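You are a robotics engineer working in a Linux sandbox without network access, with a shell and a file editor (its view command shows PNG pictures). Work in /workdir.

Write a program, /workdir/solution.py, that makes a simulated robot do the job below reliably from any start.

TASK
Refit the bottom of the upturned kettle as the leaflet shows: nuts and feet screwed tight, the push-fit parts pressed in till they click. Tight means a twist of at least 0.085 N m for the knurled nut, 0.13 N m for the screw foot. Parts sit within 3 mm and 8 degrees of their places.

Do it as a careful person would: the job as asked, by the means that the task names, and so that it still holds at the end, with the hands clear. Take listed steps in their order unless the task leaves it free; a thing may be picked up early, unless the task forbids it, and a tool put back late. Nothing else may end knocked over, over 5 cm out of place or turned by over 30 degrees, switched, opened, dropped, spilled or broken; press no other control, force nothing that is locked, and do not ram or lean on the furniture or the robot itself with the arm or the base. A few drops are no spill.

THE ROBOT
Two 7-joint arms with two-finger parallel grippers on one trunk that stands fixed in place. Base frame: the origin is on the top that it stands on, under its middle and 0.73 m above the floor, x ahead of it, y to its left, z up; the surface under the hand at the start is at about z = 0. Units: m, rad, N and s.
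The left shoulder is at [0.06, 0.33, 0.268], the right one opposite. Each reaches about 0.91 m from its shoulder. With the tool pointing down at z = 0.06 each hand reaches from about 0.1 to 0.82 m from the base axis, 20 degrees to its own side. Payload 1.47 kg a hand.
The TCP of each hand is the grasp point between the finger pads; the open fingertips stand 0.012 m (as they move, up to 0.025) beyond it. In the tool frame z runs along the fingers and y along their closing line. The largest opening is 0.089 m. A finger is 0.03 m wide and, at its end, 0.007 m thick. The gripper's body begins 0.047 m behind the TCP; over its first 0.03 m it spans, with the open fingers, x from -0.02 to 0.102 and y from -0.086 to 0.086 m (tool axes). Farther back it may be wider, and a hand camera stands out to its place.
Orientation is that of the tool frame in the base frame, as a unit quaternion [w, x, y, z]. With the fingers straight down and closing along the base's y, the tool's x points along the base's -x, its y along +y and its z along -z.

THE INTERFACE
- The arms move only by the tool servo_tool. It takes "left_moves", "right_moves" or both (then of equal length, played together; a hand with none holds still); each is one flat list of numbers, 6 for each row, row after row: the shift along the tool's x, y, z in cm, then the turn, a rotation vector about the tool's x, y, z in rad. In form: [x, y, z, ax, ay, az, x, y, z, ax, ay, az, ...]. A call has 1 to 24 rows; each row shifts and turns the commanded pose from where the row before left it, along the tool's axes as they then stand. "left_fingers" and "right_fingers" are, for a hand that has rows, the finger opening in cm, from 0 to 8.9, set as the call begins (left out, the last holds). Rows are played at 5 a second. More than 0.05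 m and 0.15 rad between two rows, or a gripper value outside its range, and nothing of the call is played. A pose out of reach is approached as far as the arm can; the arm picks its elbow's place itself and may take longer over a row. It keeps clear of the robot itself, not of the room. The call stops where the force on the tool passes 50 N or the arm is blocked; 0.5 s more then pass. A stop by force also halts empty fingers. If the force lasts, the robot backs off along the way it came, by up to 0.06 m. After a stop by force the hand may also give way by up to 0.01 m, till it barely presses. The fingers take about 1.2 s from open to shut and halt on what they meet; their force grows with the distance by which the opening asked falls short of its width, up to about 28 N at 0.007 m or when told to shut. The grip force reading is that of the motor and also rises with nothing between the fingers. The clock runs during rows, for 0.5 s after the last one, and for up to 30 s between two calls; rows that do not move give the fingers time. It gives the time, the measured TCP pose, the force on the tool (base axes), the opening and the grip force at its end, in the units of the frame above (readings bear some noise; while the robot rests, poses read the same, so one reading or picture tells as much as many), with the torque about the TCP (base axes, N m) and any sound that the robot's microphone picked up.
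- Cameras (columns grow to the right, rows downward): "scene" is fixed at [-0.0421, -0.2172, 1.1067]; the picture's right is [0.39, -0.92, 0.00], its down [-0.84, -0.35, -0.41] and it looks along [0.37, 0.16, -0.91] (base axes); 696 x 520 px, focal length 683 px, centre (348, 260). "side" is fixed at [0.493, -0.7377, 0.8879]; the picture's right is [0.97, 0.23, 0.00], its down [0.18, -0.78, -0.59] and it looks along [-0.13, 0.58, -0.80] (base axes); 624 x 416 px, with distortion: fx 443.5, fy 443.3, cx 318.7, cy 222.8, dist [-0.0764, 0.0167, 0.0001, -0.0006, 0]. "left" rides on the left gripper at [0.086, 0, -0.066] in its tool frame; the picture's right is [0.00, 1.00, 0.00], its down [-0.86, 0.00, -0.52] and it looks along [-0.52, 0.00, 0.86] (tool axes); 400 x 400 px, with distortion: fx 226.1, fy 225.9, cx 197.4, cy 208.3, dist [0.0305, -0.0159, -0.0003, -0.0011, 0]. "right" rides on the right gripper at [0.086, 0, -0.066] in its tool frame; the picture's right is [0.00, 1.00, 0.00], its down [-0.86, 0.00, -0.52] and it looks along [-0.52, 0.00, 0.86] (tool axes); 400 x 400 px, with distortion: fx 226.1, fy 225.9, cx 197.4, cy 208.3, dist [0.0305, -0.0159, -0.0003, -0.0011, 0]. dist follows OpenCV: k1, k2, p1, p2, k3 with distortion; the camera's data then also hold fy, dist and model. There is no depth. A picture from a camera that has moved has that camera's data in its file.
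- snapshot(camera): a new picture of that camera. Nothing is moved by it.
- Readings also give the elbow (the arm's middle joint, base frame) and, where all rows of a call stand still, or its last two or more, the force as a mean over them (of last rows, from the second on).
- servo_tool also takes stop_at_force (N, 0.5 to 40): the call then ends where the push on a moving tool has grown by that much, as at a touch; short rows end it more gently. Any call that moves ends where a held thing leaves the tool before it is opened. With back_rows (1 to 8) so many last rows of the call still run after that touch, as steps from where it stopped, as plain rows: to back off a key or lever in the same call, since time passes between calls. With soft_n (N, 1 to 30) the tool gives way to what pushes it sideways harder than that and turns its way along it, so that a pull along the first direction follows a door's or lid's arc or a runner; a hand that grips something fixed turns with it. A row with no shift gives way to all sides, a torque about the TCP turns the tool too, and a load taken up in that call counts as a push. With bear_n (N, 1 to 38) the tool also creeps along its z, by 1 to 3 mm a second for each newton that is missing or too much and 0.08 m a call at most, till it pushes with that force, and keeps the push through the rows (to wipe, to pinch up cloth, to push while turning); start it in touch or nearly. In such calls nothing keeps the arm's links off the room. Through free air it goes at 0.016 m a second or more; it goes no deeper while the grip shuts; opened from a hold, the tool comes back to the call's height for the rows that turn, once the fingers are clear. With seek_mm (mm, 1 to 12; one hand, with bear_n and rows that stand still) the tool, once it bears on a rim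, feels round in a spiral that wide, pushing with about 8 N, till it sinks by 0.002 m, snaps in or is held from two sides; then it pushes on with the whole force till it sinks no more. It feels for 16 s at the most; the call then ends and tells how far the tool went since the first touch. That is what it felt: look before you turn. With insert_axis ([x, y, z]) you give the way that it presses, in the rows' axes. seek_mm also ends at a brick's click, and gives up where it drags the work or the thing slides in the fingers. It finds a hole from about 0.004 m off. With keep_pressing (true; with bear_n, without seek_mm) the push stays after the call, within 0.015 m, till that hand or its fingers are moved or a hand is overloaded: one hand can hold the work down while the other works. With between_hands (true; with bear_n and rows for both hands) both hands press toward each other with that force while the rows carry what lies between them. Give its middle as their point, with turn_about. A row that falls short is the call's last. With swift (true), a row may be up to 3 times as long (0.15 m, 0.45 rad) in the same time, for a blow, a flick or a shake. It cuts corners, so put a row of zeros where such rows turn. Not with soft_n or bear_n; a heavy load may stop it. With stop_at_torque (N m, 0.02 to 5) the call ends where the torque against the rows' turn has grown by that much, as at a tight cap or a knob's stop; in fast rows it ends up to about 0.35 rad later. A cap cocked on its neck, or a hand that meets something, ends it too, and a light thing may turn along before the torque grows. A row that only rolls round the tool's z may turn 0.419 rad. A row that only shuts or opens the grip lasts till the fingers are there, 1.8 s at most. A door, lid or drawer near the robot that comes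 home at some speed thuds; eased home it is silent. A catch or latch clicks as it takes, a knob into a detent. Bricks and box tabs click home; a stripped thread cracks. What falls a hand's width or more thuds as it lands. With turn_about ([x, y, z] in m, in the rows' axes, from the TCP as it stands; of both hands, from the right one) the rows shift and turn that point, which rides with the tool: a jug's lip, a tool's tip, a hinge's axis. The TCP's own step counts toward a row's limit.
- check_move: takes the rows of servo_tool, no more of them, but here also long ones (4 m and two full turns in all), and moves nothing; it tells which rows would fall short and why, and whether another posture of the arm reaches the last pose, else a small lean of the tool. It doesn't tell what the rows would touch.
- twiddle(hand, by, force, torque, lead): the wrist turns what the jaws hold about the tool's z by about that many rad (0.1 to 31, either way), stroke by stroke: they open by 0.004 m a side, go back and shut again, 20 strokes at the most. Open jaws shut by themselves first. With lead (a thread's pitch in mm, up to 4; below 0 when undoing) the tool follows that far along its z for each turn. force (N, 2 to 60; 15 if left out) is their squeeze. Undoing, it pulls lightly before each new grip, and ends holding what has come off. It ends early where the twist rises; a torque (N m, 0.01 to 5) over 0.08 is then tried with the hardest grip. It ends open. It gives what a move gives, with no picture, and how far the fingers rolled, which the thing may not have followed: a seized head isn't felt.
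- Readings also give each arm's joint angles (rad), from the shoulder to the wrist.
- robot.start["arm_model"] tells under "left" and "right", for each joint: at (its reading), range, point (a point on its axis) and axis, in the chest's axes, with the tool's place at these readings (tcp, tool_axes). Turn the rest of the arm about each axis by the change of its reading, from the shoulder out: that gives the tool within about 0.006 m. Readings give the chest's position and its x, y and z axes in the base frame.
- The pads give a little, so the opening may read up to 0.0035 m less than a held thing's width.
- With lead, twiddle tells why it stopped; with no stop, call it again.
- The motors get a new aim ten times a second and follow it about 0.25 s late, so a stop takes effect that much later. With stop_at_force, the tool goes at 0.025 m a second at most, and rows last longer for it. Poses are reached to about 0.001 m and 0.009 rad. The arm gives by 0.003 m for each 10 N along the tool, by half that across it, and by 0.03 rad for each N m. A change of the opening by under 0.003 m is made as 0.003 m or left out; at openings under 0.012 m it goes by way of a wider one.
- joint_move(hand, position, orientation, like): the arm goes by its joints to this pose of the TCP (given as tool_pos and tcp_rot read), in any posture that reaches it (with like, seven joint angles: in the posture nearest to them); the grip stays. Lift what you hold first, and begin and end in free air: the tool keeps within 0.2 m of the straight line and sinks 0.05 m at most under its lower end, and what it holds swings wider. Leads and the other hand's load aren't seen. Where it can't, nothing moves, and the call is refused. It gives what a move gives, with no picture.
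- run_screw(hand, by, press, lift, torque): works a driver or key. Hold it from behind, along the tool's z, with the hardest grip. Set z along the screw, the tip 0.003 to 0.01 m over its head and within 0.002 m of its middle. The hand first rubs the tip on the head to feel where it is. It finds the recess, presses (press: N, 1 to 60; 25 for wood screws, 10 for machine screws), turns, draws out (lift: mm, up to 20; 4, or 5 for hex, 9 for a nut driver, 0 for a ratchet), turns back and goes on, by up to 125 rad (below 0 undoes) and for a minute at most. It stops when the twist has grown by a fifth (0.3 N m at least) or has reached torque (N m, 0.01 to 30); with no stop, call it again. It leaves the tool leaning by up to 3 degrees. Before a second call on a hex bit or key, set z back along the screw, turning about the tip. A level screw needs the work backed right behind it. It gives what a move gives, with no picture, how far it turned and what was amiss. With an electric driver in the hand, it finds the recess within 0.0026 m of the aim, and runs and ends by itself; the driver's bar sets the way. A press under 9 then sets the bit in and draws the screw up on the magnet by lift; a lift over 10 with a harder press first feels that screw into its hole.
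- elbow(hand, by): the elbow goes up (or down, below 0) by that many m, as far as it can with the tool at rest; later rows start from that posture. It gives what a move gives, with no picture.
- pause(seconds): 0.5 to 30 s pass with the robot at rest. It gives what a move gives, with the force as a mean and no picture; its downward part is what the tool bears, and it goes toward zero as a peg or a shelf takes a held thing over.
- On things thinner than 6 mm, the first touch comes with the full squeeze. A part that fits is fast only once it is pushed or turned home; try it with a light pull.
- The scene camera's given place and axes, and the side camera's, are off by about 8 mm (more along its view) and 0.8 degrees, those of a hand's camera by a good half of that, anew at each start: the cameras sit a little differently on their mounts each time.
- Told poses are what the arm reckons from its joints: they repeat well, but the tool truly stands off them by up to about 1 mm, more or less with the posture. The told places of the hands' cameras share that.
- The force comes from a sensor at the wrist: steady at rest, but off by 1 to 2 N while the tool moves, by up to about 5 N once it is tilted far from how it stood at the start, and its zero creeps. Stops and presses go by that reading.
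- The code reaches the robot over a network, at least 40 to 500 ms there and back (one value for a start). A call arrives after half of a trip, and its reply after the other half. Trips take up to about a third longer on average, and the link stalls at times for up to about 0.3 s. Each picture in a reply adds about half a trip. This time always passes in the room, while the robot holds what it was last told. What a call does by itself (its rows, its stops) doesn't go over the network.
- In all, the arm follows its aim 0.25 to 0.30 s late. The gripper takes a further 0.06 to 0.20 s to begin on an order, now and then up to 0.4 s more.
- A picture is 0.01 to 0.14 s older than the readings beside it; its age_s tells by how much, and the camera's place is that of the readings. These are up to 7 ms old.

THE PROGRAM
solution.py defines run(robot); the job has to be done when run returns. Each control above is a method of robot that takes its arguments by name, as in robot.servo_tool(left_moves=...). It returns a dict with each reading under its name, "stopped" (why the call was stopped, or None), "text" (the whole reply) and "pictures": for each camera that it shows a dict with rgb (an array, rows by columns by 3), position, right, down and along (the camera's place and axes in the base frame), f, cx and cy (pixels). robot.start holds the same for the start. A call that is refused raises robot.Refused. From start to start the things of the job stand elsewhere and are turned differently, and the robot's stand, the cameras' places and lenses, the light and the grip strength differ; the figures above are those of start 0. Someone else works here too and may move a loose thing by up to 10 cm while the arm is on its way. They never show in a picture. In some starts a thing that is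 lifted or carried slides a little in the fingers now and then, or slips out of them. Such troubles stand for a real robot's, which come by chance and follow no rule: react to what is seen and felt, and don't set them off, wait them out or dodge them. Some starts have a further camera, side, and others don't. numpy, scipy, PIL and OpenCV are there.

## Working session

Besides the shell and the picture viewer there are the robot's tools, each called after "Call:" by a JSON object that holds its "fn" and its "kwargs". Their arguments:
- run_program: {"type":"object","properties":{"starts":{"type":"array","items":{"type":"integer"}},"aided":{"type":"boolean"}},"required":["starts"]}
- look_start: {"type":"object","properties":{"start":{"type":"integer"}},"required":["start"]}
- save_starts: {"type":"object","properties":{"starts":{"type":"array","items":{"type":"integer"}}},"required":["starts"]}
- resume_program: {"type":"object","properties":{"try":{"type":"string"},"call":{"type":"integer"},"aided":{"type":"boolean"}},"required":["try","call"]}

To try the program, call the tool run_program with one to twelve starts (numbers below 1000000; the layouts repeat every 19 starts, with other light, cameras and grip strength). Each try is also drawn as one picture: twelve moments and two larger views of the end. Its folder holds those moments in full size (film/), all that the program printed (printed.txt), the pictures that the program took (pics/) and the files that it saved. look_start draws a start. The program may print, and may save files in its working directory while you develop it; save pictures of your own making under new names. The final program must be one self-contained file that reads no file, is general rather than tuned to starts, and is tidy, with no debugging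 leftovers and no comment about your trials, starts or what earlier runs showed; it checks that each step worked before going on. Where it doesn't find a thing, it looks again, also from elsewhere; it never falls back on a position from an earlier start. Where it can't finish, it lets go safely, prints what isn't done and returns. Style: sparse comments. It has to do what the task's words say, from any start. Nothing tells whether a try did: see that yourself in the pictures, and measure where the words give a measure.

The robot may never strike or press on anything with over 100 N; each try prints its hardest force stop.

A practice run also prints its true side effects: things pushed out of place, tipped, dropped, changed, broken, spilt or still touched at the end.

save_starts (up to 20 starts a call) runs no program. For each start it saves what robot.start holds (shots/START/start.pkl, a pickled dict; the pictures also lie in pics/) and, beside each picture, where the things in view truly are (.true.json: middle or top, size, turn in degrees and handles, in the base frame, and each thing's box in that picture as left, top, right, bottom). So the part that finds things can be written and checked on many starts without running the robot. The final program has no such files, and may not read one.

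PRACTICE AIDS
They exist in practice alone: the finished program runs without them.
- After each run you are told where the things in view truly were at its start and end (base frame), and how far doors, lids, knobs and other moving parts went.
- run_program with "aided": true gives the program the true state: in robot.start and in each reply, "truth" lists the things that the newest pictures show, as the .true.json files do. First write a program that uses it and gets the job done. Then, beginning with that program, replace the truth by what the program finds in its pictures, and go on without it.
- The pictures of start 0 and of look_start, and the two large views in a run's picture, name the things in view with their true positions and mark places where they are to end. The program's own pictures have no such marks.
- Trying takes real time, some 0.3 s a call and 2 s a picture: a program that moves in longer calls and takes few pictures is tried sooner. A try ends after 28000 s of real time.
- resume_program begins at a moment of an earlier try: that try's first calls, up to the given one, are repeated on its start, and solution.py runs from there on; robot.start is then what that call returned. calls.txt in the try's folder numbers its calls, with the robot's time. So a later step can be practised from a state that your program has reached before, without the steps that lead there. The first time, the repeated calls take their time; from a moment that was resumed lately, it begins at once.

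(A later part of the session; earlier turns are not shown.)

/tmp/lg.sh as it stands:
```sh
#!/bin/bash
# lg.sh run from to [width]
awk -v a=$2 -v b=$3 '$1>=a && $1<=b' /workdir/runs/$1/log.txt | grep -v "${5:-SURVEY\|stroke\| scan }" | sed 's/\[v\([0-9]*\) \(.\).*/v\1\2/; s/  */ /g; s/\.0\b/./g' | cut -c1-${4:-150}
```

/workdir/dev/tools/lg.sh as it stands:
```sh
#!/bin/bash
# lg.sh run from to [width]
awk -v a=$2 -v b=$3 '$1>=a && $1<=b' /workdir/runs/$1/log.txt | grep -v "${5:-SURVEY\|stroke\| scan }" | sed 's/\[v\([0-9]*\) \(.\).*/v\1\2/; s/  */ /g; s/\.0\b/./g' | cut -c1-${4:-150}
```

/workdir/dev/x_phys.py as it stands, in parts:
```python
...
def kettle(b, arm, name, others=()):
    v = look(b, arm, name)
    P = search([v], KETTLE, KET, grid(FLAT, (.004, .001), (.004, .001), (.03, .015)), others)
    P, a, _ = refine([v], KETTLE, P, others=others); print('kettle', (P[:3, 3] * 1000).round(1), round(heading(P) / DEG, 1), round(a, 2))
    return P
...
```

Call:
{"fn": "run_program", "kwargs": {"starts": [45,46,55,62,67,73,63,69], "aided": true}}

```text
start 45: the program ran to its end; ended at 2572 s after 1405 calls; force stops 0; side effects: none; picture: runs/039_start45/film.png
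truly, at the start (base frame, m): thermal cut-out middle [0.218, -0.105, 0.007], turned -83.0 degrees; kettle control middle [0.442, 0.149, 0.015], turned -2.0 degrees; ceramic spacer middle [0.264, -0.045, 0.007], turned -54.0 degrees; ceramic spacer middle [0.528, -0.053, 0.007], turned 164.0 degrees; steam pipe middle [0.446, 0.005, 0.013], turned -120.0 degrees; coupler seal middle [0.551, -0.232, 0.006], turned -76.0 degrees; bottom cover middle [0.473, -0.342, 0.022], turned 91.0 degrees; knurled nut middle [0.195, 0.218, 0.006], turned 67.0 degrees; knurled nut middle [0.096, -0.033, 0.006], turned 19.0 degrees; red link middle [0.368, -0.002, 0.006], turned 165.0 degrees; blue link middle [0.285, -0.274, 0.006], turned -175.0 degrees; pilot light middle [0.328, 0.155, 0.01], turned 17.0 degrees; switch arm middle [0.145, -0.187, 0.005], turned 100.0 degrees; switch paddle middle [0.541, -0.001, 0.006], turned 107.0 degrees; screw foot middle [0.232, -0.295, 0.007], turned -68.0 degrees; screw foot middle [0.226, -0.002, 0.007], turned 40.0 degrees
truly, at the end (base frame, m): thermal cut-out middle [0.406, -0.119, 0.161], turned -64.0 degrees; kettle control middle [0.406, -0.118, 0.182], turned -90.0 degrees; steam pipe middle [0.384, -0.15, 0.167], turned -137.0 degrees; coupler seal middle [0.407, -0.118, 0.177], turned 28.0 degrees; bottom cover middle [0.406, -0.119, 0.177], turned -90.0 degrees; knurled nut middle [0.44, -0.119, 0.177], turned 59.0 degrees; knurled nut middle [0.37, -0.119, 0.177], turned 70.0 degrees; red link middle [0.391, -0.089, 0.166], turned 90.0 degrees; blue link middle [0.421, -0.089, 0.166], turned 90.0 degrees; pilot light middle [0.426, -0.15, 0.166], turned 7.0 degrees; switch arm middle [0.405, -0.183, 0.167], turned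 -91.0 degrees; switch paddle middle [0.405, -0.209, 0.179], turned 0.0 degrees; screw foot middle [0.458, -0.15, 0.197], turned -45.0 degrees; screw foot middle [0.352, -0.149, 0.197], turned 30.0 degrees; screw foot middle [0.406, -0.058, 0.197], turned 180.0 degrees; vent cap middle [0.378, -0.152, 0.193], turned 2.0 degrees
All parts are fitted.
sim 2572 real 2893 cpu 263 seeks 1
  943.1  495 TROUBLE the pilot light does not come right

start 46: the program ran to its end; ended at 2399 s after 1449 calls; force stops 0; side effects: none; picture: runs/039_start46/film.png
truly, at the start (base frame, m): thermal cut-out middle [0.518, -0.183, 0.007], turned 144.0 degrees; kettle control middle [0.319, 0.27, 0.015], turned 55.0 degrees; ceramic spacer middle [0.373, -0.191, 0.007], turned 94.0 degrees; ceramic spacer middle [0.444, 0.04, 0.007], turned 47.0 degrees; steam pipe middle [0.407, 0.391, 0.013], turned -137.0 degrees; coupler seal middle [0.056, 0.06, 0.006], turned 138.0 degrees; bottom cover middle [0.293, -0.339, 0.022], turned -34.0 degrees; knurled nut middle [0.459, -0.07, 0.006], turned -93.0 degrees; knurled nut middle [0.506, 0.038, 0.006], turned -86.0 degrees; red link middle [0.496, -0.123, 0.006], turned 31.0 degrees; blue link middle [0.147, -0.046, 0.006], turned -71.0 degrees; pilot light middle [0.618, 0.126, 0.006], turned -45.0 degrees; switch arm middle [0.296, 0.167, 0.005], turned 81.0 degrees; switch paddle middle [0.505, 0.228, 0.006], turned 117.0 degrees; screw foot middle [0.17, -0.081, 0.007], turned -163.0 degrees; screw foot middle [0.047, -0.146, 0.007], turned -54.0 degrees
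truly, at the end (base frame, m): thermal cut-out middle [0.343, -0.016, 0.161], turned 159.0 degrees; kettle control middle [0.343, -0.015, 0.183], turned 45.0 degrees; ceramic spacer middle [0.319, 0.008, 0.161], turned 78.0 degrees; steam pipe middle [0.307, -0.023, 0.167], turned 161.0 degrees; coupler seal middle [0.343, -0.015, 0.178], turned -29.0 degrees; bottom cover middle [0.343, -0.015, 0.177], turned -135.0 degrees; knurled nut middle [0.368, -0.041, 0.178], turned 144.0 degrees; red link middle [0.354, 0.016, 0.166], turned -136.0 degrees; blue link middle [0.375, -0.005, 0.166], turned -136.0 degrees; pilot light middle [0.336, -0.053, 0.166], turned -125.0 degrees; switch arm middle [0.298, -0.061, 0.167], turned -136.0 degrees; switch paddle middle [0.279, -0.079, 0.179], turned -46.0 degrees; screw foot middle [0.386, 0.027, 0.197], turned -132.0 degrees; screw foot middle [0.284, 0.0, 0.197], turned -169.0 degrees; screw foot middle [0.359, -0.075, 0.197], turned -104.0 degrees; vent cap middle [0.3, -0.019, 0.193], turned -68.0 degrees
All parts are fitted.
sim 2399 real 3051 cpu 235 seeks 8
 2345.9 1407 TROUBLE the vent cap does not go onto its seat

start 55: the program ran to its end; ended at 2072 s after 1370 calls; force stops 0; side effects: none; picture: runs/039_start55/film.png
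truly, at the start (base frame, m): thermal cut-out middle [0.334, 0.282, 0.007], turned 59.0 degrees; kettle control middle [0.48, 0.2, 0.015], turned -73.0 degrees; ceramic spacer middle [0.279, -0.011, 0.007], turned 40.0 degrees; ceramic spacer middle [0.37, 0.074, 0.007], turned -6.0 degrees; steam pipe middle [0.406, 0.111, 0.013], turned -140.0 degrees; coupler seal middle [0.186, 0.031, 0.006], turned -148.0 degrees; bottom cover middle [0.564, -0.362, 0.022], turned -110.0 degrees; knurled nut middle [0.234, 0.14, 0.006], turned -69.0 degrees; knurled nut middle [0.47, 0.04, 0.006], turned 95.0 degrees; red link middle [0.238, -0.055, 0.006], turned -29.0 degrees; blue link middle [0.33, 0.08, 0.011], turned -164.0 degrees; pilot light middle [0.524, -0.032, 0.006], turned 10.0 degrees; switch arm middle [0.241, 0.067, 0.005], turned -83.0 degrees; switch paddle middle [0.172, -0.33, 0.006], turned 84.0 degrees; screw foot middle [0.28, -0.323, 0.007], turned 15.0 degrees; screw foot middle [0.333, -0.378, 0.007], turned 116.0 degrees
truly, at the end (base frame, m): kettle control middle [0.406, -0.12, 0.182], turned -91.0 degrees; ceramic spacer middle [0.441, -0.121, 0.161], turned 14.0 degrees; ceramic spacer middle [0.372, -0.12, 0.161], turned -1.0 degrees; steam pipe middle [0.386, -0.151, 0.167], turned -171.0 degrees; coupler seal middle [0.406, -0.119, 0.177], turned 88.0 degrees; bottom cover middle [0.406, -0.12, 0.177], turned -91.0 degrees; knurled nut middle [0.371, -0.12, 0.177], turned -65.0 degrees; red link middle [0.392, -0.09, 0.166], turned -91.0 degrees; blue link middle [0.422, -0.09, 0.166], turned 90.0 degrees; pilot light middle [0.427, -0.151, 0.166], turned -22.0 degrees; switch arm middle [0.406, -0.184, 0.167], turned -90.0 degrees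; switch paddle middle [0.406, -0.21, 0.179], turned 0.0 degrees; screw foot middle [0.459, -0.151, 0.197], turned 15.0 degrees; screw foot middle [0.353, -0.15, 0.197], turned 48.0 degrees; screw foot middle [0.407, -0.059, 0.197], turned 79.0 degrees; vent cap middle [0.377, -0.153, 0.193], turned -119.0 degrees
All parts are fitted.
sim 2072 real 2574 cpu 204 seeks 2

start 62: the program ran to its end; ended at 873 s after 613 calls; force stops 7, the hardest at 128 N; side effects: kb body tipped; kb control is still touched; kb body is still touched; picture: runs/039_start62/film.png
truly, at the start (base frame, m): thermal cut-out middle [0.459, 0.178, 0.007], turned -116.0 degrees; kettle control middle [0.368, 0.099, 0.015], turned -90.0 degrees; ceramic spacer middle [0.307, 0.039, 0.007], turned 91.0 degrees; ceramic spacer middle [0.459, 0.248, 0.007], turned 99.0 degrees; steam pipe middle [0.512, 0.105, 0.013], turned 66.0 degrees; coupler seal middle [0.296, -0.028, 0.006], turned 176.0 degrees; bottom cover middle [0.573, -0.351, 0.022], turned 151.0 degrees; knurled nut middle [0.573, 0.042, 0.006], turned -142.0 degrees; knurled nut middle [0.557, 0.229, 0.006], turned -116.0 degrees; red link middle [0.542, 0.153, 0.006], turned 151.0 degrees; blue link middle [0.273, 0.268, 0.006], turned -29.0 degrees; pilot light middle [0.392, 0.212, 0.006], turned 40.0 degrees; switch arm middle [0.394, 0.342, 0.005], turned -14.0 degrees; switch paddle middle [0.263, -0.112, 0.006], turned 126.0 degrees; screw foot middle [0.261, 0.077, 0.007], turned 70.0 degrees; screw foot middle [0.409, -0.233, 0.007], turned 2.0 degrees
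truly, at the end (base frame, m): thermal cut-out middle [0.373, 0.082, 0.007], turned 80.0 degrees; kettle control middle [0.541, 0.299, 0.102], turned 146.0 degrees; ceramic spacer middle [0.528, 0.262, 0.108], turned -74.0 degrees; ceramic spacer middle [0.515, 0.326, 0.085], turned 81.0 degrees; steam pipe middle [0.512, 0.105, 0.013], turned 66.0 degrees; coupler seal middle [0.537, 0.298, 0.101], turned 116.0 degrees; bottom cover middle [0.573, -0.351, 0.022], turned 151.0 degrees; knurled nut middle [0.53, 0.331, 0.09], turned 105.0 degrees; knurled nut middle [0.543, 0.266, 0.113], turned 101.0 degrees; red link middle [0.546, 0.138, 0.006], turned 144.0 degrees; blue link middle [0.273, 0.268, 0.006], turned -29.0 degrees; pilot light middle [0.378, 0.215, 0.006], turned 132.0 degrees; switch arm middle [0.394, 0.342, 0.005], turned -14.0 degrees; switch paddle middle [0.263, -0.112, 0.006], turned 126.0 degrees; screw foot middle [0.261, 0.077, 0.007], turned 70.0 degrees; screw foot middle [0.409, -0.233, 0.007], turned 2.0 degrees
Stopped: stopped (left hand): the force on the tool passed its limit at 61 N (the readings are from after the stop); the commanded pose is now the measured one
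While clearing the hands: stopped (left hand): the force on the tool passed its limit at 87 N (the readings are from after the stop); the commanded pose is now the measured one
Not done: coupler seal, thermal cut-out, blue link, red link, steam pipe, pilot light, switch arm, bottom cover, screw foot, screw foot, screw foot, switch paddle, vent cap
sim 873 real 1073 cpu 82 seeks 1
  857.2  607 TROUBLE stopped (left hand): the force on the tool passed its limit at 72 N (
  859.5  608 TROUBLE stopped (left hand): the force on the tool passed its limit at 62 N (
  862.1  609 TROUBLE stopped (left hand): the force on the tool passed its limit at 80 N (
  864.8  610 TROUBLE stopped (left hand): the force on the tool passed its limit at 80 N (

start 67: the program ran to its end; ended at 1273 s after 720 calls; force stops 0; side effects: kb body tipped; picture: runs/039_start67/film.png
truly, at the start (base frame, m): thermal cut-out middle [0.407, 0.191, 0.007], turned 53.0 degrees; kettle control middle [0.459, 0.259, 0.015], turned 9.0 degrees; ceramic spacer middle [0.435, 0.353, 0.007], turned -60.0 degrees; ceramic spacer middle [0.383, 0.296, 0.007], turned 120.0 degrees; steam pipe middle [0.27, 0.197, 0.013], turned -86.0 degrees; coupler seal middle [0.612, -0.025, 0.006], turned -147.0 degrees; bottom cover middle [0.413, -0.368, 0.022], turned -109.0 degrees; knurled nut middle [0.545, 0.319, 0.006], turned 152.0 degrees; knurled nut middle [0.517, 0.257, 0.006], turned 81.0 degrees; red link middle [0.502, 0.152, 0.006], turned 67.0 degrees; blue link middle [0.4, 0.401, 0.006], turned 2.0 degrees; pilot light middle [0.451, 0.141, 0.006], turned 140.0 degrees; switch arm middle [0.216, -0.027, 0.005], turned -12.0 degrees; switch paddle middle [0.171, 0.085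, 0.006], turned 45.0 degrees; screw foot middle [0.415, -0.183, 0.007], turned 147.0 degrees; screw foot middle [0.64, 0.026, 0.007], turned -134.0 degrees
truly, at the end (base frame, m): thermal cut-out middle [0.407, 0.191, 0.007], turned 53.0 degrees; kettle control middle [-0.047, 0.131, 0.077], turned -99.0 degrees; steam pipe middle [0.27, 0.197, 0.013], turned -86.0 degrees; coupler seal middle [0.24, 0.06, 0.006], turned 78.0 degrees; bottom cover middle [0.413, -0.368, 0.022], turned -109.0 degrees; knurled nut middle [-0.032, 0.152, 0.101], turned 80.0 degrees; knurled nut middle [-0.053, 0.107, 0.052], turned 70.0 degrees; red link middle [0.502, 0.152, 0.006], turned 67.0 degrees; blue link middle [0.4, 0.401, 0.006], turned 2.0 degrees; pilot light middle [0.451, 0.141, 0.006], turned 140.0 degrees; switch arm middle [0.216, -0.027, 0.005], turned -12.0 degrees; switch paddle middle [0.171, 0.085, 0.006], turned 45.0 degrees; screw foot middle [0.415, -0.183, 0.007], turned 147.0 degrees; screw foot middle [0.64, 0.026, 0.007], turned -134.0 degrees; screw foot middle [0.293, -0.162, 0.007], turned 151.0 degrees; vent cap middle [0.381, 0.148, 0.007], turned -19.0 degrees
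Stopped: the kettle is not where it was
Not done: coupler seal, thermal cut-out, blue link, red link, steam pipe, pilot light, switch arm, bottom cover, screw foot, screw foot, screw foot, switch paddle, vent cap
sim 1272 real 1577 cpu 127 seeks 1
 1026.1  582 TROUBLE the kettle is not where it was
 1070.3  607 TROUBLE the kettle is not where it was
 1113.1  632 TROUBLE the kettle is not where it was
 1156.1  657 TROUBLE the kettle is not where it was

start 73: the program ran to its end; ended at 912 s after 610 calls; force stops 4, the hardest at 128 N; side effects: kb body tipped; picture: runs/039_start73/film.png
truly, at the start (base frame, m): thermal cut-out middle [0.633, -0.035, 0.007], turned -3.0 degrees; kettle control middle [0.51, 0.181, 0.015], turned 2.0 degrees; ceramic spacer middle [0.601, -0.204, 0.007], turned 136.0 degrees; ceramic spacer middle [0.337, 0.384, 0.007], turned 79.0 degrees; steam pipe middle [0.241, 0.124, 0.013], turned -115.0 degrees; coupler seal middle [0.204, -0.326, 0.006], turned -67.0 degrees; bottom cover middle [0.5, -0.36, 0.022], turned 19.0 degrees; knurled nut middle [0.586, 0.009, 0.006], turned 171.0 degrees; knurled nut middle [0.442, 0.187, 0.006], turned -133.0 degrees; red link middle [0.316, -0.137, 0.006], turned -67.0 degrees; blue link middle [0.177, 0.035, 0.006], turned 32.0 degrees; pilot light middle [0.215, -0.072, 0.006], turned 96.0 degrees; switch arm middle [0.524, 0.079, 0.005], turned 49.0 degrees; switch paddle middle [0.294, -0.08, 0.006], turned -143.0 degrees; screw foot middle [0.319, 0.036, 0.007], turned -34.0 degrees; screw foot middle [0.291, -0.039, 0.007], turned 7.0 degrees
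truly, at the end (base frame, m): thermal cut-out middle [0.633, -0.035, 0.007], turned -3.0 degrees; kettle control middle [0.542, 0.049, 0.078], turned -9.0 degrees; steam pipe middle [0.241, 0.124, 0.013], turned -115.0 degrees; coupler seal middle [0.424, 0.158, 0.006], turned -45.0 degrees; bottom cover middle [0.5, -0.36, 0.022], turned 19.0 degrees; knurled nut middle [0.559, 0.046, 0.047], turned -38.0 degrees; knurled nut middle [0.527, 0.062, 0.107], turned -15.0 degrees; red link middle [0.316, -0.137, 0.006], turned -67.0 degrees; blue link middle [0.177, 0.035, 0.006], turned 32.0 degrees; pilot light middle [0.215, -0.072, 0.006], turned 96.0 degrees; switch arm middle [0.565, 0.049, 0.005], turned 13.0 degrees; switch paddle middle [0.294, -0.08, 0.006], turned -143.0 degrees; screw foot middle [0.319, 0.036, 0.007], turned -34.0 degrees; screw foot middle [0.291, -0.039, 0.007], turned 7.0 degrees; screw foot middle [0.353, -0.204, 0.007], turned -137.0 degrees; vent cap middle [0.349, -0.299, 0.007], turned 132.0 degrees
Stopped: stopped (left hand): the force on the tool passed its limit at 114 N (the readings are from after the stop); the commanded pose is now the measured one
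Not done: coupler seal, thermal cut-out, blue link, red link, steam pipe, pilot light, switch arm, bottom cover, screw foot, screw foot, screw foot, switch paddle, vent cap
sim 912 real 1031 cpu 76 seeks 0
  835.8  559 HEARD thud
  837.5  560 TROUBLE stopped (left hand): the force on the tool passed its limit at 128 N 
  839.5  561 TROUBLE stopped (left hand): the force on the tool passed its limit at 50 N (
  841.5  562 TROUBLE stopped (left hand): the force on the tool passed its limit at 50 N (

start 63: the program ran to its end; ended at 883 s after 621 calls; force stops 7, the hardest at 186 N; side effects: kb body is still touched; kb control is still touched; kb seal is still touched; picture: runs/039_start63/film.png
truly, at the start (base frame, m): thermal cut-out middle [0.192, 0.22, 0.007], turned -143.0 degrees; kettle control middle [0.528, 0.249, 0.015], turned 102.0 degrees; ceramic spacer middle [0.272, -0.109, 0.007], turned 6.0 degrees; ceramic spacer middle [0.51, 0.11, 0.007], turned 155.0 degrees; steam pipe middle [0.448, 0.221, 0.013], turned 33.0 degrees; coupler seal middle [0.347, -0.137, 0.006], turned 173.0 degrees; bottom cover middle [0.472, -0.375, 0.022], turned -154.0 degrees; knurled nut middle [0.472, 0.134, 0.006], turned -18.0 degrees; knurled nut middle [0.283, 0.174, 0.006], turned 18.0 degrees; red link middle [0.503, 0.348, 0.006], turned -15.0 degrees; blue link middle [0.321, -0.047, 0.006], turned -103.0 degrees; pilot light middle [0.213, 0.058, 0.006], turned 21.0 degrees; switch arm middle [0.576, 0.15, 0.005], turned -82.0 degrees; switch paddle middle [0.22, -0.197, 0.006], turned -80.0 degrees; screw foot middle [0.261, -0.265, 0.007], turned 20.0 degrees; screw foot middle [0.296, -0.165, 0.007], turned 150.0 degrees
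truly, at the end (base frame, m): thermal cut-out middle [0.192, 0.22, 0.007], turned -143.0 degrees; kettle control middle [0.212, -0.084, 0.17], turned -59.0 degrees; ceramic spacer middle [0.181, -0.101, 0.149], turned -122.0 degrees; ceramic spacer middle [0.242, -0.066, 0.149], turned -72.0 degrees; steam pipe middle [0.448, 0.221, 0.013], turned 33.0 degrees; coupler seal middle [0.212, -0.083, 0.166], turned -164.0 degrees; bottom cover middle [0.472, -0.375, 0.022], turned -154.0 degrees; knurled nut middle [0.181, -0.102, 0.166], turned -149.0 degrees; knurled nut middle [0.242, -0.066, 0.165], turned -169.0 degrees; red link middle [0.503, 0.348, 0.006], turned -15.0 degrees; blue link middle [0.321, -0.047, 0.006], turned -103.0 degrees; pilot light middle [0.213, 0.058, 0.006], turned 21.0 degrees; switch arm middle [0.576, 0.15, 0.005], turned -82.0 degrees; switch paddle middle [0.22, -0.197, 0.006], turned -80.0 degrees; screw foot middle [0.261, -0.265, 0.007], turned 20.0 degrees; screw foot middle [0.296, -0.165, 0.007], turned 150.0 degrees
Stopped: stopped (left hand): the force on the tool passed its limit at 75 N (the readings are from after the stop); the commanded pose is now the measured one
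While clearing the hands: stopped (left hand): the force on the tool passed its limit at 63 N (the readings are from after the stop); the commanded pose is now the measured one
Not done: coupler seal, thermal cut-out, blue link, red link, steam pipe, pilot light, switch arm, bottom cover, screw foot, screw foot, screw foot, switch paddle, vent cap
sim 883 real 1060 cpu 85 seeks 0
  867.7  615 TROUBLE stopped (left hand): the force on the tool passed its limit at 186 N 
  870.1  616 TROUBLE stopped (left hand): the force on the tool passed its limit at 65 N (
  872.5  617 TROUBLE stopped (left hand): the force on the tool passed its limit at 76 N (
  874.8  618 TROUBLE stopped (left hand): the force on the tool passed its limit at 81 N (

start 69: the program ran to its end; ended at 1423 s after 897 calls; force stops 2, the hardest at 50 N; side effects: kb body tipped; kb neon on the floor; picture: runs/039_start69/film.png
truly, at the start (base frame, m): thermal cut-out middle [0.315, -0.139, 0.007], turned -117.0 degrees; kettle control middle [0.508, 0.16, 0.015], turned 108.0 degrees; ceramic spacer middle [0.334, -0.197, 0.007], turned -112.0 degrees; ceramic spacer middle [0.655, -0.045, 0.007], turned -161.0 degrees; steam pipe middle [0.527, 0.226, 0.013], turned 148.0 degrees; coupler seal middle [0.506, -0.307, 0.006], turned -95.0 degrees; bottom cover middle [0.631, -0.155, 0.022], turned -92.0 degrees; knurled nut middle [0.474, 0.041, 0.006], turned -73.0 degrees; knurled nut middle [0.211, -0.055, 0.006], turned -60.0 degrees; red link middle [0.172, -0.184, 0.006], turned -133.0 degrees; blue link middle [0.273, 0.054, 0.006], turned -58.0 degrees; pilot light middle [0.384, 0.053, 0.006], turned -69.0 degrees; switch arm middle [0.435, 0.275, 0.005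], turned -57.0 degrees; switch paddle middle [0.296, -0.233, 0.006], turned 171.0 degrees; screw foot middle [0.252, -0.316, 0.007], turned 10.0 degrees; screw foot middle [0.285, -0.03, 0.007], turned -112.0 degrees
truly, at the end (base frame, m): thermal cut-out middle [0.315, -0.139, 0.007], turned -117.0 degrees; kettle control middle [0.21, -0.031, 0.076], turned -72.0 degrees; ceramic spacer middle [0.181, -0.026, 0.105], turned 94.0 degrees; ceramic spacer middle [0.2, -0.052, 0.043], turned 105.0 degrees; steam pipe middle [0.527, 0.226, 0.013], turned 148.0 degrees; coupler seal middle [0.218, -0.028, 0.077], turned 116.0 degrees; bottom cover middle [0.631, -0.155, 0.022], turned -92.0 degrees; knurled nut middle [0.196, -0.02, 0.107], turned 73.0 degrees; knurled nut middle [0.215, -0.046, 0.045], turned 107.0 degrees; red link middle [0.172, -0.184, 0.006], turned -133.0 degrees; blue link middle [0.159, 0.163, 0.006], turned -96.0 degrees; pilot light middle [0.544, 0.237, -0.718], turned -43.0 degrees; switch arm middle [0.435, 0.275, 0.005], turned -57.0 degrees; switch paddle middle [0.296, -0.233, 0.006], turned 171.0 degrees; screw foot middle [0.252, -0.316, 0.007], turned 10.0 degrees; screw foot middle [0.168, 0.045, 0.007], turned -145.0 degrees
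Stopped: stopped (left hand): the force on the tool passed its limit at 50 N (the readings are from after the stop); the commanded pose is now the measured one
Not done: coupler seal, thermal cut-out, blue link, red link, steam pipe, pilot light, switch arm, bottom cover, screw foot, screw foot, screw foot, switch paddle, vent cap
sim 1423 real 1760 cpu 134 seeks 2
 1201.1  782 TROUBLE the coupler seal slipped out
 1206.4  783 HEARD thud, thud, thud, thud
 1299.2  831 TROUBLE no free way for the right arm
 1316.3  840 TROUBLE stopped (right hand): the force on the tool passed its limit at 50 N
```

```bash
cd /workdir
for s in 62 67 73 63 69; do echo == $s; grep -E " X |TROUBLE|HEARD" runs/039_start$s/log.txt | sed 's/  */ /g' | cut -c1-210 | head -22; done
```

```text
== 62
 806.9 557 X cycle 3 release [-1.2 -1.6 28.4] tool [-1. 1.3]
 818.5 569 X perch [([-1.3, -2.3, 45.3], 11)] v44
 835.3 587 X push A (2,(25.9)) (A,4,(25.7)) (A,11,(23.0)) (A,13,(21.0)) (A,16,(14.6))
 841.2 594 X after [([-1.3, -1.3, 36.3], 1)] v45
 851.5 602 X pull 0.0405 30.4 -5.5 30.4 True
 853.4 605 X pulled [([-1.3, -0.3, 67.3], 1)] v46
 857.2 607 TROUBLE stopped (left hand): the force on the tool passed its limit at 72 N (the readings are from after the stop); the commanded pose is now the measured one
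 859.5 608 TROUBLE stopped (left hand): the force on the tool passed its limit at 62 N (the readings are from after the stop); the commanded pose is now the measured one
 862.1 609 TROUBLE stopped (left hand): the force on the tool passed its limit at 80 N (the readings are from after the stop); the commanded pose is now the measured one
 864.8 610 TROUBLE stopped (left hand): the force on the tool passed its limit at 80 N (the readings are from after the stop); the commanded pose is now the measured one
 867.4 611 TROUBLE stopped (left hand): the force on the tool passed its limit at 128 N (the readings are from after the stop); the commanded pose is now the measured one
 870.3 612 TROUBLE stopped (left hand): the force on the tool passed its limit at 61 N (the readings are from after the stop); the commanded pose is now the measured one
== 67
 936.3 516 X cycle 3 release [ 1.7 1.2 24.1] tool [ 1.5 -1.2]
 950.9 528 X perch [([0.1, 1.6, 45.3], 9)] v46
 969.9 543 X push A (2,(24.8)) (A,4,(22.5)) (A,8,(16.7))
 975.2 548 X after [([0.1, -0.4, 39.3], 1)] v47
 988.2 556 X pull 0.0405 30.8 -3.2 30.8 True
 990.7 559 X pulled [([-0.9, -0.4, 69.3], 0)] v48
 1026.1 582 TROUBLE the kettle is not where it was
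 1070.3 607 TROUBLE the kettle is not where it was
 1113.1 632 TROUBLE the kettle is not where it was
 1156.1 657 TROUBLE the kettle is not where it was
 1200.9 684 TROUBLE the kettle is not where it was
 1245.3 707 TROUBLE the kettle is not where it was
== 73
 784.6 512 X cycle 3 release [-2.2 -1.8 24.3] tool [-2.1 1.8]
 797.1 524 X perch [([-1.4, -1.1, 44.3], 15)] v44
 814.9 541 X push A (2,(24.9)) (A,3,(23.3)) (A,9,(16.9))
 820.6 547 X after [([-0.4, -1.1, 40.3], 1)] v45
 831.5 555 X pull 0.0405 30.4 -6.0 30.4 True
 833.5 558 X pulled [([0.6, -0.1, 70.3], 1)] v46
 835.8 559 HEARD thud
 837.5 560 TROUBLE stopped (left hand): the force on the tool passed its limit at 128 N (the readings are from after the stop); the commanded pose is now the measured one
 839.5 561 TROUBLE stopped (left hand): the force on the tool passed its limit at 50 N (the readings are from after the stop); the commanded pose is now the measured one
 841.5 562 TROUBLE stopped (left hand): the force on the tool passed its limit at 50 N (the readings are from after the stop); the commanded pose is now the measured one
 860.8 576 TROUBLE the fingers met something on the way to the coupler seal
 888.0 597 TROUBLE the kettle is not where it was
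 897.0 599 TROUBLE stopped (left hand): the force on the tool passed its limit at 114 N (the readings are from after the stop); the commanded pose is now the measured one
== 63
 821.4 570 X cycle 3 release [ 1.3 -1.4 24. ] tool [1.3 1.4]
 833.2 582 X perch [([1.5, -1.4, 45.3], 6)] v53
 848.8 598 X push A (2,(23.8)) (A,5,(22.5)) (A,8,(18.6)) (A,11,(15.2))
 853.7 604 X after [([0.5, -0.4, 38.3], 1)] v54
 861.6 610 X pull 0.0405 30.1 -4.8 30.1 True
 863.5 613 X pulled [([0.5, -0.4, 68.3], 1)] v55
 867.7 615 TROUBLE stopped (left hand): the force on the tool passed its limit at 186 N (the readings are from after the stop); the commanded pose is now the measured one
 870.1 616 TROUBLE stopped (left hand): the force on the tool passed its limit at 65 N (the readings are from after the stop); the commanded pose is now the measured one
 872.5 617 TROUBLE stopped (left hand): the force on the tool passed its limit at 76 N (the readings are from after the stop); the commanded pose is now the measured one
 874.8 618 TROUBLE stopped (left hand): the force on the tool passed its limit at 81 N (the readings are from after the stop); the commanded pose is now the measured one
 877.3 619 TROUBLE stopped (left hand): the force on the tool passed its limit at 84 N (the readings are from after the stop); the commanded pose is now the measured one
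 880.0 620 TROUBLE stopped (left hand): the force on the tool passed its limit at 75 N (the readings are from after the stop); the commanded pose is now the measured one
== 69
 811.3 478 X cycle 3 release [-1.4 -2.1 24. ] tool [-1.4 2.5]
 825.1 490 X perch [([-2.7, -0.9, 44.3], 18)] v44
 840.6 503 X push A (2,(25.3)) (A,4,(23.9)) (A,5,(17.4))
 846.7 509 X after [([-0.7, 1.1, 39.3], 1)] v45
 855.1 514 X pull 0.0405 30.1 -5.0 30.1 True
 857.4 517 X pulled [([-0.7, 0.1, 70.3], 0)] v46
 909.3 557 X cycle 4 release [ 1.9 1.8 24.2] tool [ 1.6 -1.9]
 923.3 569 X perch [([0.2, 2.6, 46.3], 8)] v53
 944.5 584 X push B (2,(25.1)) (B,0,(22.1)) (B,2,(18.7)) (B,3,(15.0))
 948.4 588 X after [([0.2, 1.6, 37.3], 0)] v54
 960.5 596 X pull 0.0405 30.8 -4.6 30.8 True
 962.8 599 X pulled [([1.2, 0.6, 66.3], 0)] v55
 1013.0 636 X cycle 5 release [-1. 1.5 24.3] tool [-1.3 -1.6]
 1026.8 648 X perch [([-1.0, 2.8, 45.3], 8)] v62
 1047.2 663 X push C (2,(24.5)) (C,4,(20.5)) (C,6,(17.8)) (C,8,(17.1))
 1053.4 669 X after [([-0.0, 1.8, 39.3], 0)] v63
 1065.4 677 X pull 0.0405 30.8 -3.9 30.8 True
 1067.7 680 X pulled [([-1.0, 0.8, 69.3], 0)] v64
 1119.2 720 X cycle 6 release [-2.1 0.8 24.3] tool [-2.4 -0.7]
 1134.8 732 X perch [([-4.0, 1.6, 44.3], 22)] v71
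 1154.9 749 X push A (2,(25.1)) (A,6,(24.6)) (A,10,(24.2)) (A,14,(22.5)) (A,11,(17.2))
 1160.8 755 X after [([-1.0, 0.6, 36.3], 1)] v72
```

```bash
cd /workdir
/tmp/lg.sh 039_start46 2240 2400 140; grep -h "kettle" runs/039_start46/log.txt | tail -22 | head -14 | cut -c1-80
```

```text
 2240.8 1358 v143r
 2247.2 1363 v144r
 2247.2 1363 kettle [344.98 -16.66] -135.99 0.58
 2250.2 1366 v145r
 2250.2 1366 kettle [345.26 -16.84] -136.08 0.57
 2253. 1368 over [-0.22 0.19 8.1 ]
 2254.4 1369 down [-0.12 0.39 3.3 ] limit 2.6
 2256.4 1371 work 7 [-0.02 0.49 3.2 ] [-1.8 -2.3 5.5]
 2258.7 1373 work 10 [0.08 0.39 3.2 ] [-1.7 -1.7 8.2]
 2278.1 1376 SEEK [-2.12 -1.51 3.2 ] 
 2279.1 1377 work 7 [-2.02 -1.61 3.2 ] [-0.4 0.1 6.5]
 2281.4 1379 work 10 [-1.72 -1.51 3.1 ] [0.3 1.4 8.8]
 2284.7 1382 work 13 [-1.72 -1.41 3.1 ] [-1.1 0.2 12.6]
 2286. 1383 work 16 [-1.72 -1.21 3. ] [-1.3 -1.1 14.7]
 2306.5 1387 SEEK [-2.82 -3.71 3.4 ] 
 2306.5 1387 work 7 [-2.82 -3.71 3.4 ] [0.9 3. 5.1]
 2309.7 1390 work 10 [-1.92 -2.91 3.1 ] [0.6 3.4 9.4]
 2312. 1392 work 13 [-1.72 -2.41 3. ] [ 0.6 3.2 12.2]
 2313.4 1393 work 16 [-1.42 -2.51 2.9 ] [-0.5 2.2 14.5]
 2315.7 1395 work 19 [-1.52 -2.51 2.8 ] [ 0.1 1.4 17.8]
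 2336.2 1399 SEEK [-4.32 4.59 3.9 ] 
 2336.2 1399 work 7 [-4.32 4.59 3.9 ] [ 0.6 -3.5 6.4]
 2337.6 1400 work 10 [-4.52 4.79 3.9 ] [ 0.2 -4.6 8.2]
 2339.9 1402 work 13 [-4.02 4.49 3.7 ] [ 0.2 -4.5 11.1]
 2342.2 1404 work 16 [-3.22 3.89 3.6 ] [-0.6 -6. 14.8]
 2344.6 1406 work 19 [-3.72 3.49 3.4 ] [ 0. -5.8 17.7]
 2345.9 1407 TROUBLE the vent cap does not go onto its seat
 2353. 1413 v146r
 2353. 1413 put [ 460. -180. 6.8] drop 0. lean 0 1.53
 2360.6 1418 STEP vent cap
 2360.6 1418 plan vent cap right cost 2.18 1.77 lean 0 final [ 460. -180. 6.8] [0. 0. 1.]
 2363. 1421 v147r
 2363. 1421 decide 1 False [(1.4, 'vent cap', [0., 0., 1.]), (1.28, 'vent cap', [0., 0., 1.]), (1.1, 'vent cap', [0., 0., -1.]), (0.96, 'ven
 2363. 1421 plan vent cap right cost 2.18 1.77 lean 0 final [ 460.1 -180.6 6.8] [0. 0. 1.]
 2369.5 1425 pick width 15.6 of 16. off [-0.19 0.09 -0.35]
 2370.7 1427 v148r
 2379.3 1432 v149r
 2379.3 1432 kettle [343.51 -15.99] -134.88 0.66
 2382.2 1435 v150r
 2382.2 1435 kettle [343.53 -16.1 ] -134.94 0.61
 2385.2 1437 over [0. 0.3 8.3]
 2386.8 1438 down [ 0.1 -0. 1.7] limit 2.6
 2390.6 1442 clicked 1 [0.3 0.1 0. ] [-3.8 -3.1 21.7]
 2396.3 1448 v151r
 2396.3 1448 kettle [343.57 -16.04] -134.87 0.67
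 1581.7 1001 kettle [344.92 -17.5 ] -135.76 0.66
 1585.0 1004 kettle [345.28 -17.74] -136.05 0.54
 1602.6 1018 kettle [344.56 -17.62] -136.1 0.67
 1607.8 1021 kettle [344.39 -16.74] -136.03 0.65
 1646.4 1048 kettle [344.74 -16.88] -136.45 0.7
 1670.6 1066 kettle [343.87 -15.95] -136.33 0.59
 1674.2 1069 kettle [343.86 -15.97] -136.29 0.49
 1772.4 1116 kettle [343.32 -15.8 ] -136.22 0.58
 1840.1 1155 kettle [344.88 -16.14] -136.43 0.66
 1843.0 1158 kettle [344.86 -16.12] -136.38 0.66
 1942.9 1208 kettle [344.62 -16.66] -136.37 0.69
 2015.0 1248 kettle [343.64 -17.24] -136.57 0.65
 2018.8 1251 kettle [343.83 -17.31] -136.61 0.63
 2128.2 1293 kettle [343.77 -17.7 ] -136.52 0.65
```

```bash
cd /workdir && awk '/STEP pilot/{f=1} /STEP kettle control/{f=0} f' runs/039_start45/log.txt | grep -v "SURVEY\| scan " | sed 's/\[v\([0-9]*\) \(.\).*/v\1\2/; s/  */ /g; s/\.0\b/./g; s/pilot light/P/g' | cut -c1-150 | head -90
```

```text
 693.8 376 STEP P
 693.8 376 plan P left cost 9.71 7.91 lean 30 [0. 0. 1.] [326.1 155.8 6. ] [0. 1. 0.]
 702.8 381 v065l
 702.8 381 decide 1 False [(0.97, 'P', [0., 0., 1.])]
 702.8 381 plan P left cost 2.26 0.53 lean 0 final [336.6 154.9 11.2] [0. 0. 1.]
 708.1 384 v066l
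 708.1 384 decide 1 True [(1.08, 'P', [0., 1., 0.]), (0.98, 'P', [0., 0., 1.])]
 715.4 388 v067l
 715.4 388 decide 2 True [(0.94, 'P', [-0., 1., 0.2])]
 724.5 392 v068l
 724.5 392 decide 3 True [(1.06, 'P', [0., 0.9, -0.5]), (0.78, 'P', [-0., 1., 0.3]), (0.59, 'knurled nut', [-0., 1., -0.]), (0.58, 'knurled nut', [0.,
 724.5 392 plan P right cost 2.97 1.55 lean 50 [ 0. 0.9 -0.5] [327.1 155.1 10.1] [ 0. 0.86 -0.52]
 746.5 398 v069r
 746.5 398 decide 1 True [(1.14, 'P', [0., 0.9, -0.5]), (0.89, 'P', [0., 1., 0.]), (0.85, 'P', [0., 0., 1.])]
 755.8 403 v070r
 755.8 403 decide 2 True [(0.9, 'P', [-0., 1., -0.1]), (0.53, 'thermal cut-out', [-0.1, 0., -1.])]
 755.8 403 plan P right cost 4.13 1.6 lean 35 [-0. 1. -0.1] [328.1 154.3 8.5] [-0.02 1. -0.07]
 764.3 407 v071r
 764.3 407 decide 3 False [(1.04, 'P', [-0., 1., -0.1]), (0.77, 'P', [0., 0., 1.])]
 764.3 407 plan P left cost 3.92 2.63 lean 54 [-0. 0.1 1. ] [329.9 154.5 8.5] [-0.02 1. -0.07]
 776.3 413 v072l
 776.3 413 decide 1 True [(1.1, 'P', [-0., 1., -0.1]), (0.97, 'P', [0., 0., 1.]), (0.94, 'P', [0., 1., 0.])]
 785.5 418 v073l
 785.5 418 decide 2 True [(0.95, 'P', [0., 1., -0.3])]
 785.5 418 plan P left cost 5.9 3.69 lean 16 [ 0. 1. -0.3] [328.1 156.5 8.5] [ 0.01 0.96 -0.27]
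 794.4 422 v074l
 794.4 422 decide 3 True [(1.16, 'P', [0., 0.9, -0.5]), (1.04, 'P', [0., 0.9, -0.5])]
 794.4 422 plan P right cost 3.04 1.12 lean 35 [ 0. 0.9 -0.5] [327.4 154.9 11.2] [ 0.01 0.86 -0.5 ]
 811.8 427 v075r
 811.8 427 decide 1 True [(1.14, 'P', [0., 0.9, -0.5]), (0.78, 'P', [0., 0., 1.]), (0.77, 'P', [0., 1., 0.]), (0.53, 'knurled nut', [0., 0., 1.])]
 821.3 432 v076r
 821.3 432 decide 2 True [(0.88, 'P', [-0., 0.9, -0.3]), (0.58, 'thermal cut-out', [-0.2, 0., -1.])]
 821.3 432 plan P right cost 5.28 4.14 lean 19 [-0. 0.9 -0.3] [327.4 153.3 7.5] [-0.02 0.95 -0.32]
 829.9 436 v077r
 829.9 436 decide 3 True [(1.09, 'P', [-0., 0.7, -0.7]), (0.75, 'P', [-0., 1., 0.3])]
 829.9 436 plan P right cost 2.96 1.44 lean 50 [-0. 0.7 -0.7] [327.3 154.5 10.5] [-0. 0.73 -0.68]
 841.6 441 v078r
 841.6 441 decide 3 True [(1.09, 'P', [0., 0.7, -0.7]), (0.96, 'P', [0., 0.9, -0.5]), (0.47, 'P', [0.1, -0., 1.])]
 841.6 441 plan P right cost 3.12 1.46 lean 50 [ 0. 0.7 -0.7] [327.1 154.5 10. ] [ 0. 0.75 -0.66]
 855.4 447 pick width 12. of 12. off [ 0.47 -0.56 -0.66]
 856.8 449 v079r
 865.8 454 v080r
 865.8 454 put [220. 100. 11.9] drop 0. lean 50 2.48
 878.4 461 plan P right cost 3.67 2.15 lean 60 [0. 0.7 0.7] [220. 100. 11.9] [ 0. 0.75 -0.66]
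 881.6 464 v081r
 881.6 464 decide 1 False [(1.08, 'P', [0., 1., 0.]), (1.06, 'P', [0., 0.7, -0.7]), (0.92, 'P', [0., 0., 1.])]
 893.9 469 v082r
 893.9 469 decide 2 False [(1.02, 'P', [0., 1., 0.])]
 893.9 469 plan P right cost 3.91 3.03 lean 54 [0. 0. 1.] [214.9 98.4 6. ] [0. 1. 0.]
 905.9 474 v083r
 905.9 474 decide 2 False [(1.12, 'P', [0., 1., 0.]), (1., 'P', [0., 1., 0.]), (0.44, 'P', [0., 0., 1.])]
 905.9 474 plan P right cost 3.56 3.03 lean 54 [0. 0. 1.] [215.3 98.5 6. ] [0. 1. 0.]
 915.7 479 pick width 11.5 of 12. off [-0.16 -0.17 0.09]
 917. 481 v084r
 928.4 486 v085r
 928.4 486 put [200. 140. 11.2] drop 0. lean 36 0.1
 937.3 491 plan P right cost 1.23 0.58 lean 0 final [200. 140. 11.2] [0. 0. 1.]
 943.1 495 v086r
 943.1 495 decide 1 False [(1.22, 'P', [0., 0., 1.]), (1.06, 'P', [0., 0., 1.]), (0.8, 'P', [0., 1., 0.])]
 943.1 495 TROUBLE the P does not come right
 943.1 495 STEP P
 943.1 495 plan P right cost 1.09 0.58 lean 0 final [199.7 139.5 11.2] [0. 0. 1.]
 947.4 498 v087r
 947.4 498 decide 2 False [(1.21, 'P', [0., 0., 1.]), (1.04, 'P', [0., 0., 1.]), (0.59, 'P', [0., 1., 0.])]
 947.4 498 plan P right cost 1.06 0.58 lean 0 final [200.9 139.9 11.2] [0. 0. 1.]
 955.4 502 pick width 12. of 12. off [-0.02 -0.19 0.18]
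 956.8 504 v088r
 965.5 509 v089r
 965.5 509 kettle [ 404.9 -119.85] -89.44 0.58
 969.3 512 v090r
 969.3 512 kettle [ 404.82 -119.8 ] -89.44 0.54
 972.8 514 over [ 2.70e-01 -1.00e-02 1.03e+01]
 974.5 515 down [ 0.67 -0.01 4.7 ] limit 3.6
 976.9 517 work 7 [ 0.47 -0.01 4.7 ] [-0.6 -2.2 6.9]
 979.6 519 work 10 [ 0.57 -0.21 4.2 ] [-0.8 -0.8 8.1]
 985.7 524 clicked 1 [ 0.57 -0.21 -3.8 ] [ 0.6 -0.4 19.4]
 992.7 530 v091r
 992.7 530 kettle [ 404.35 -119.96] -89.95 0.57
```

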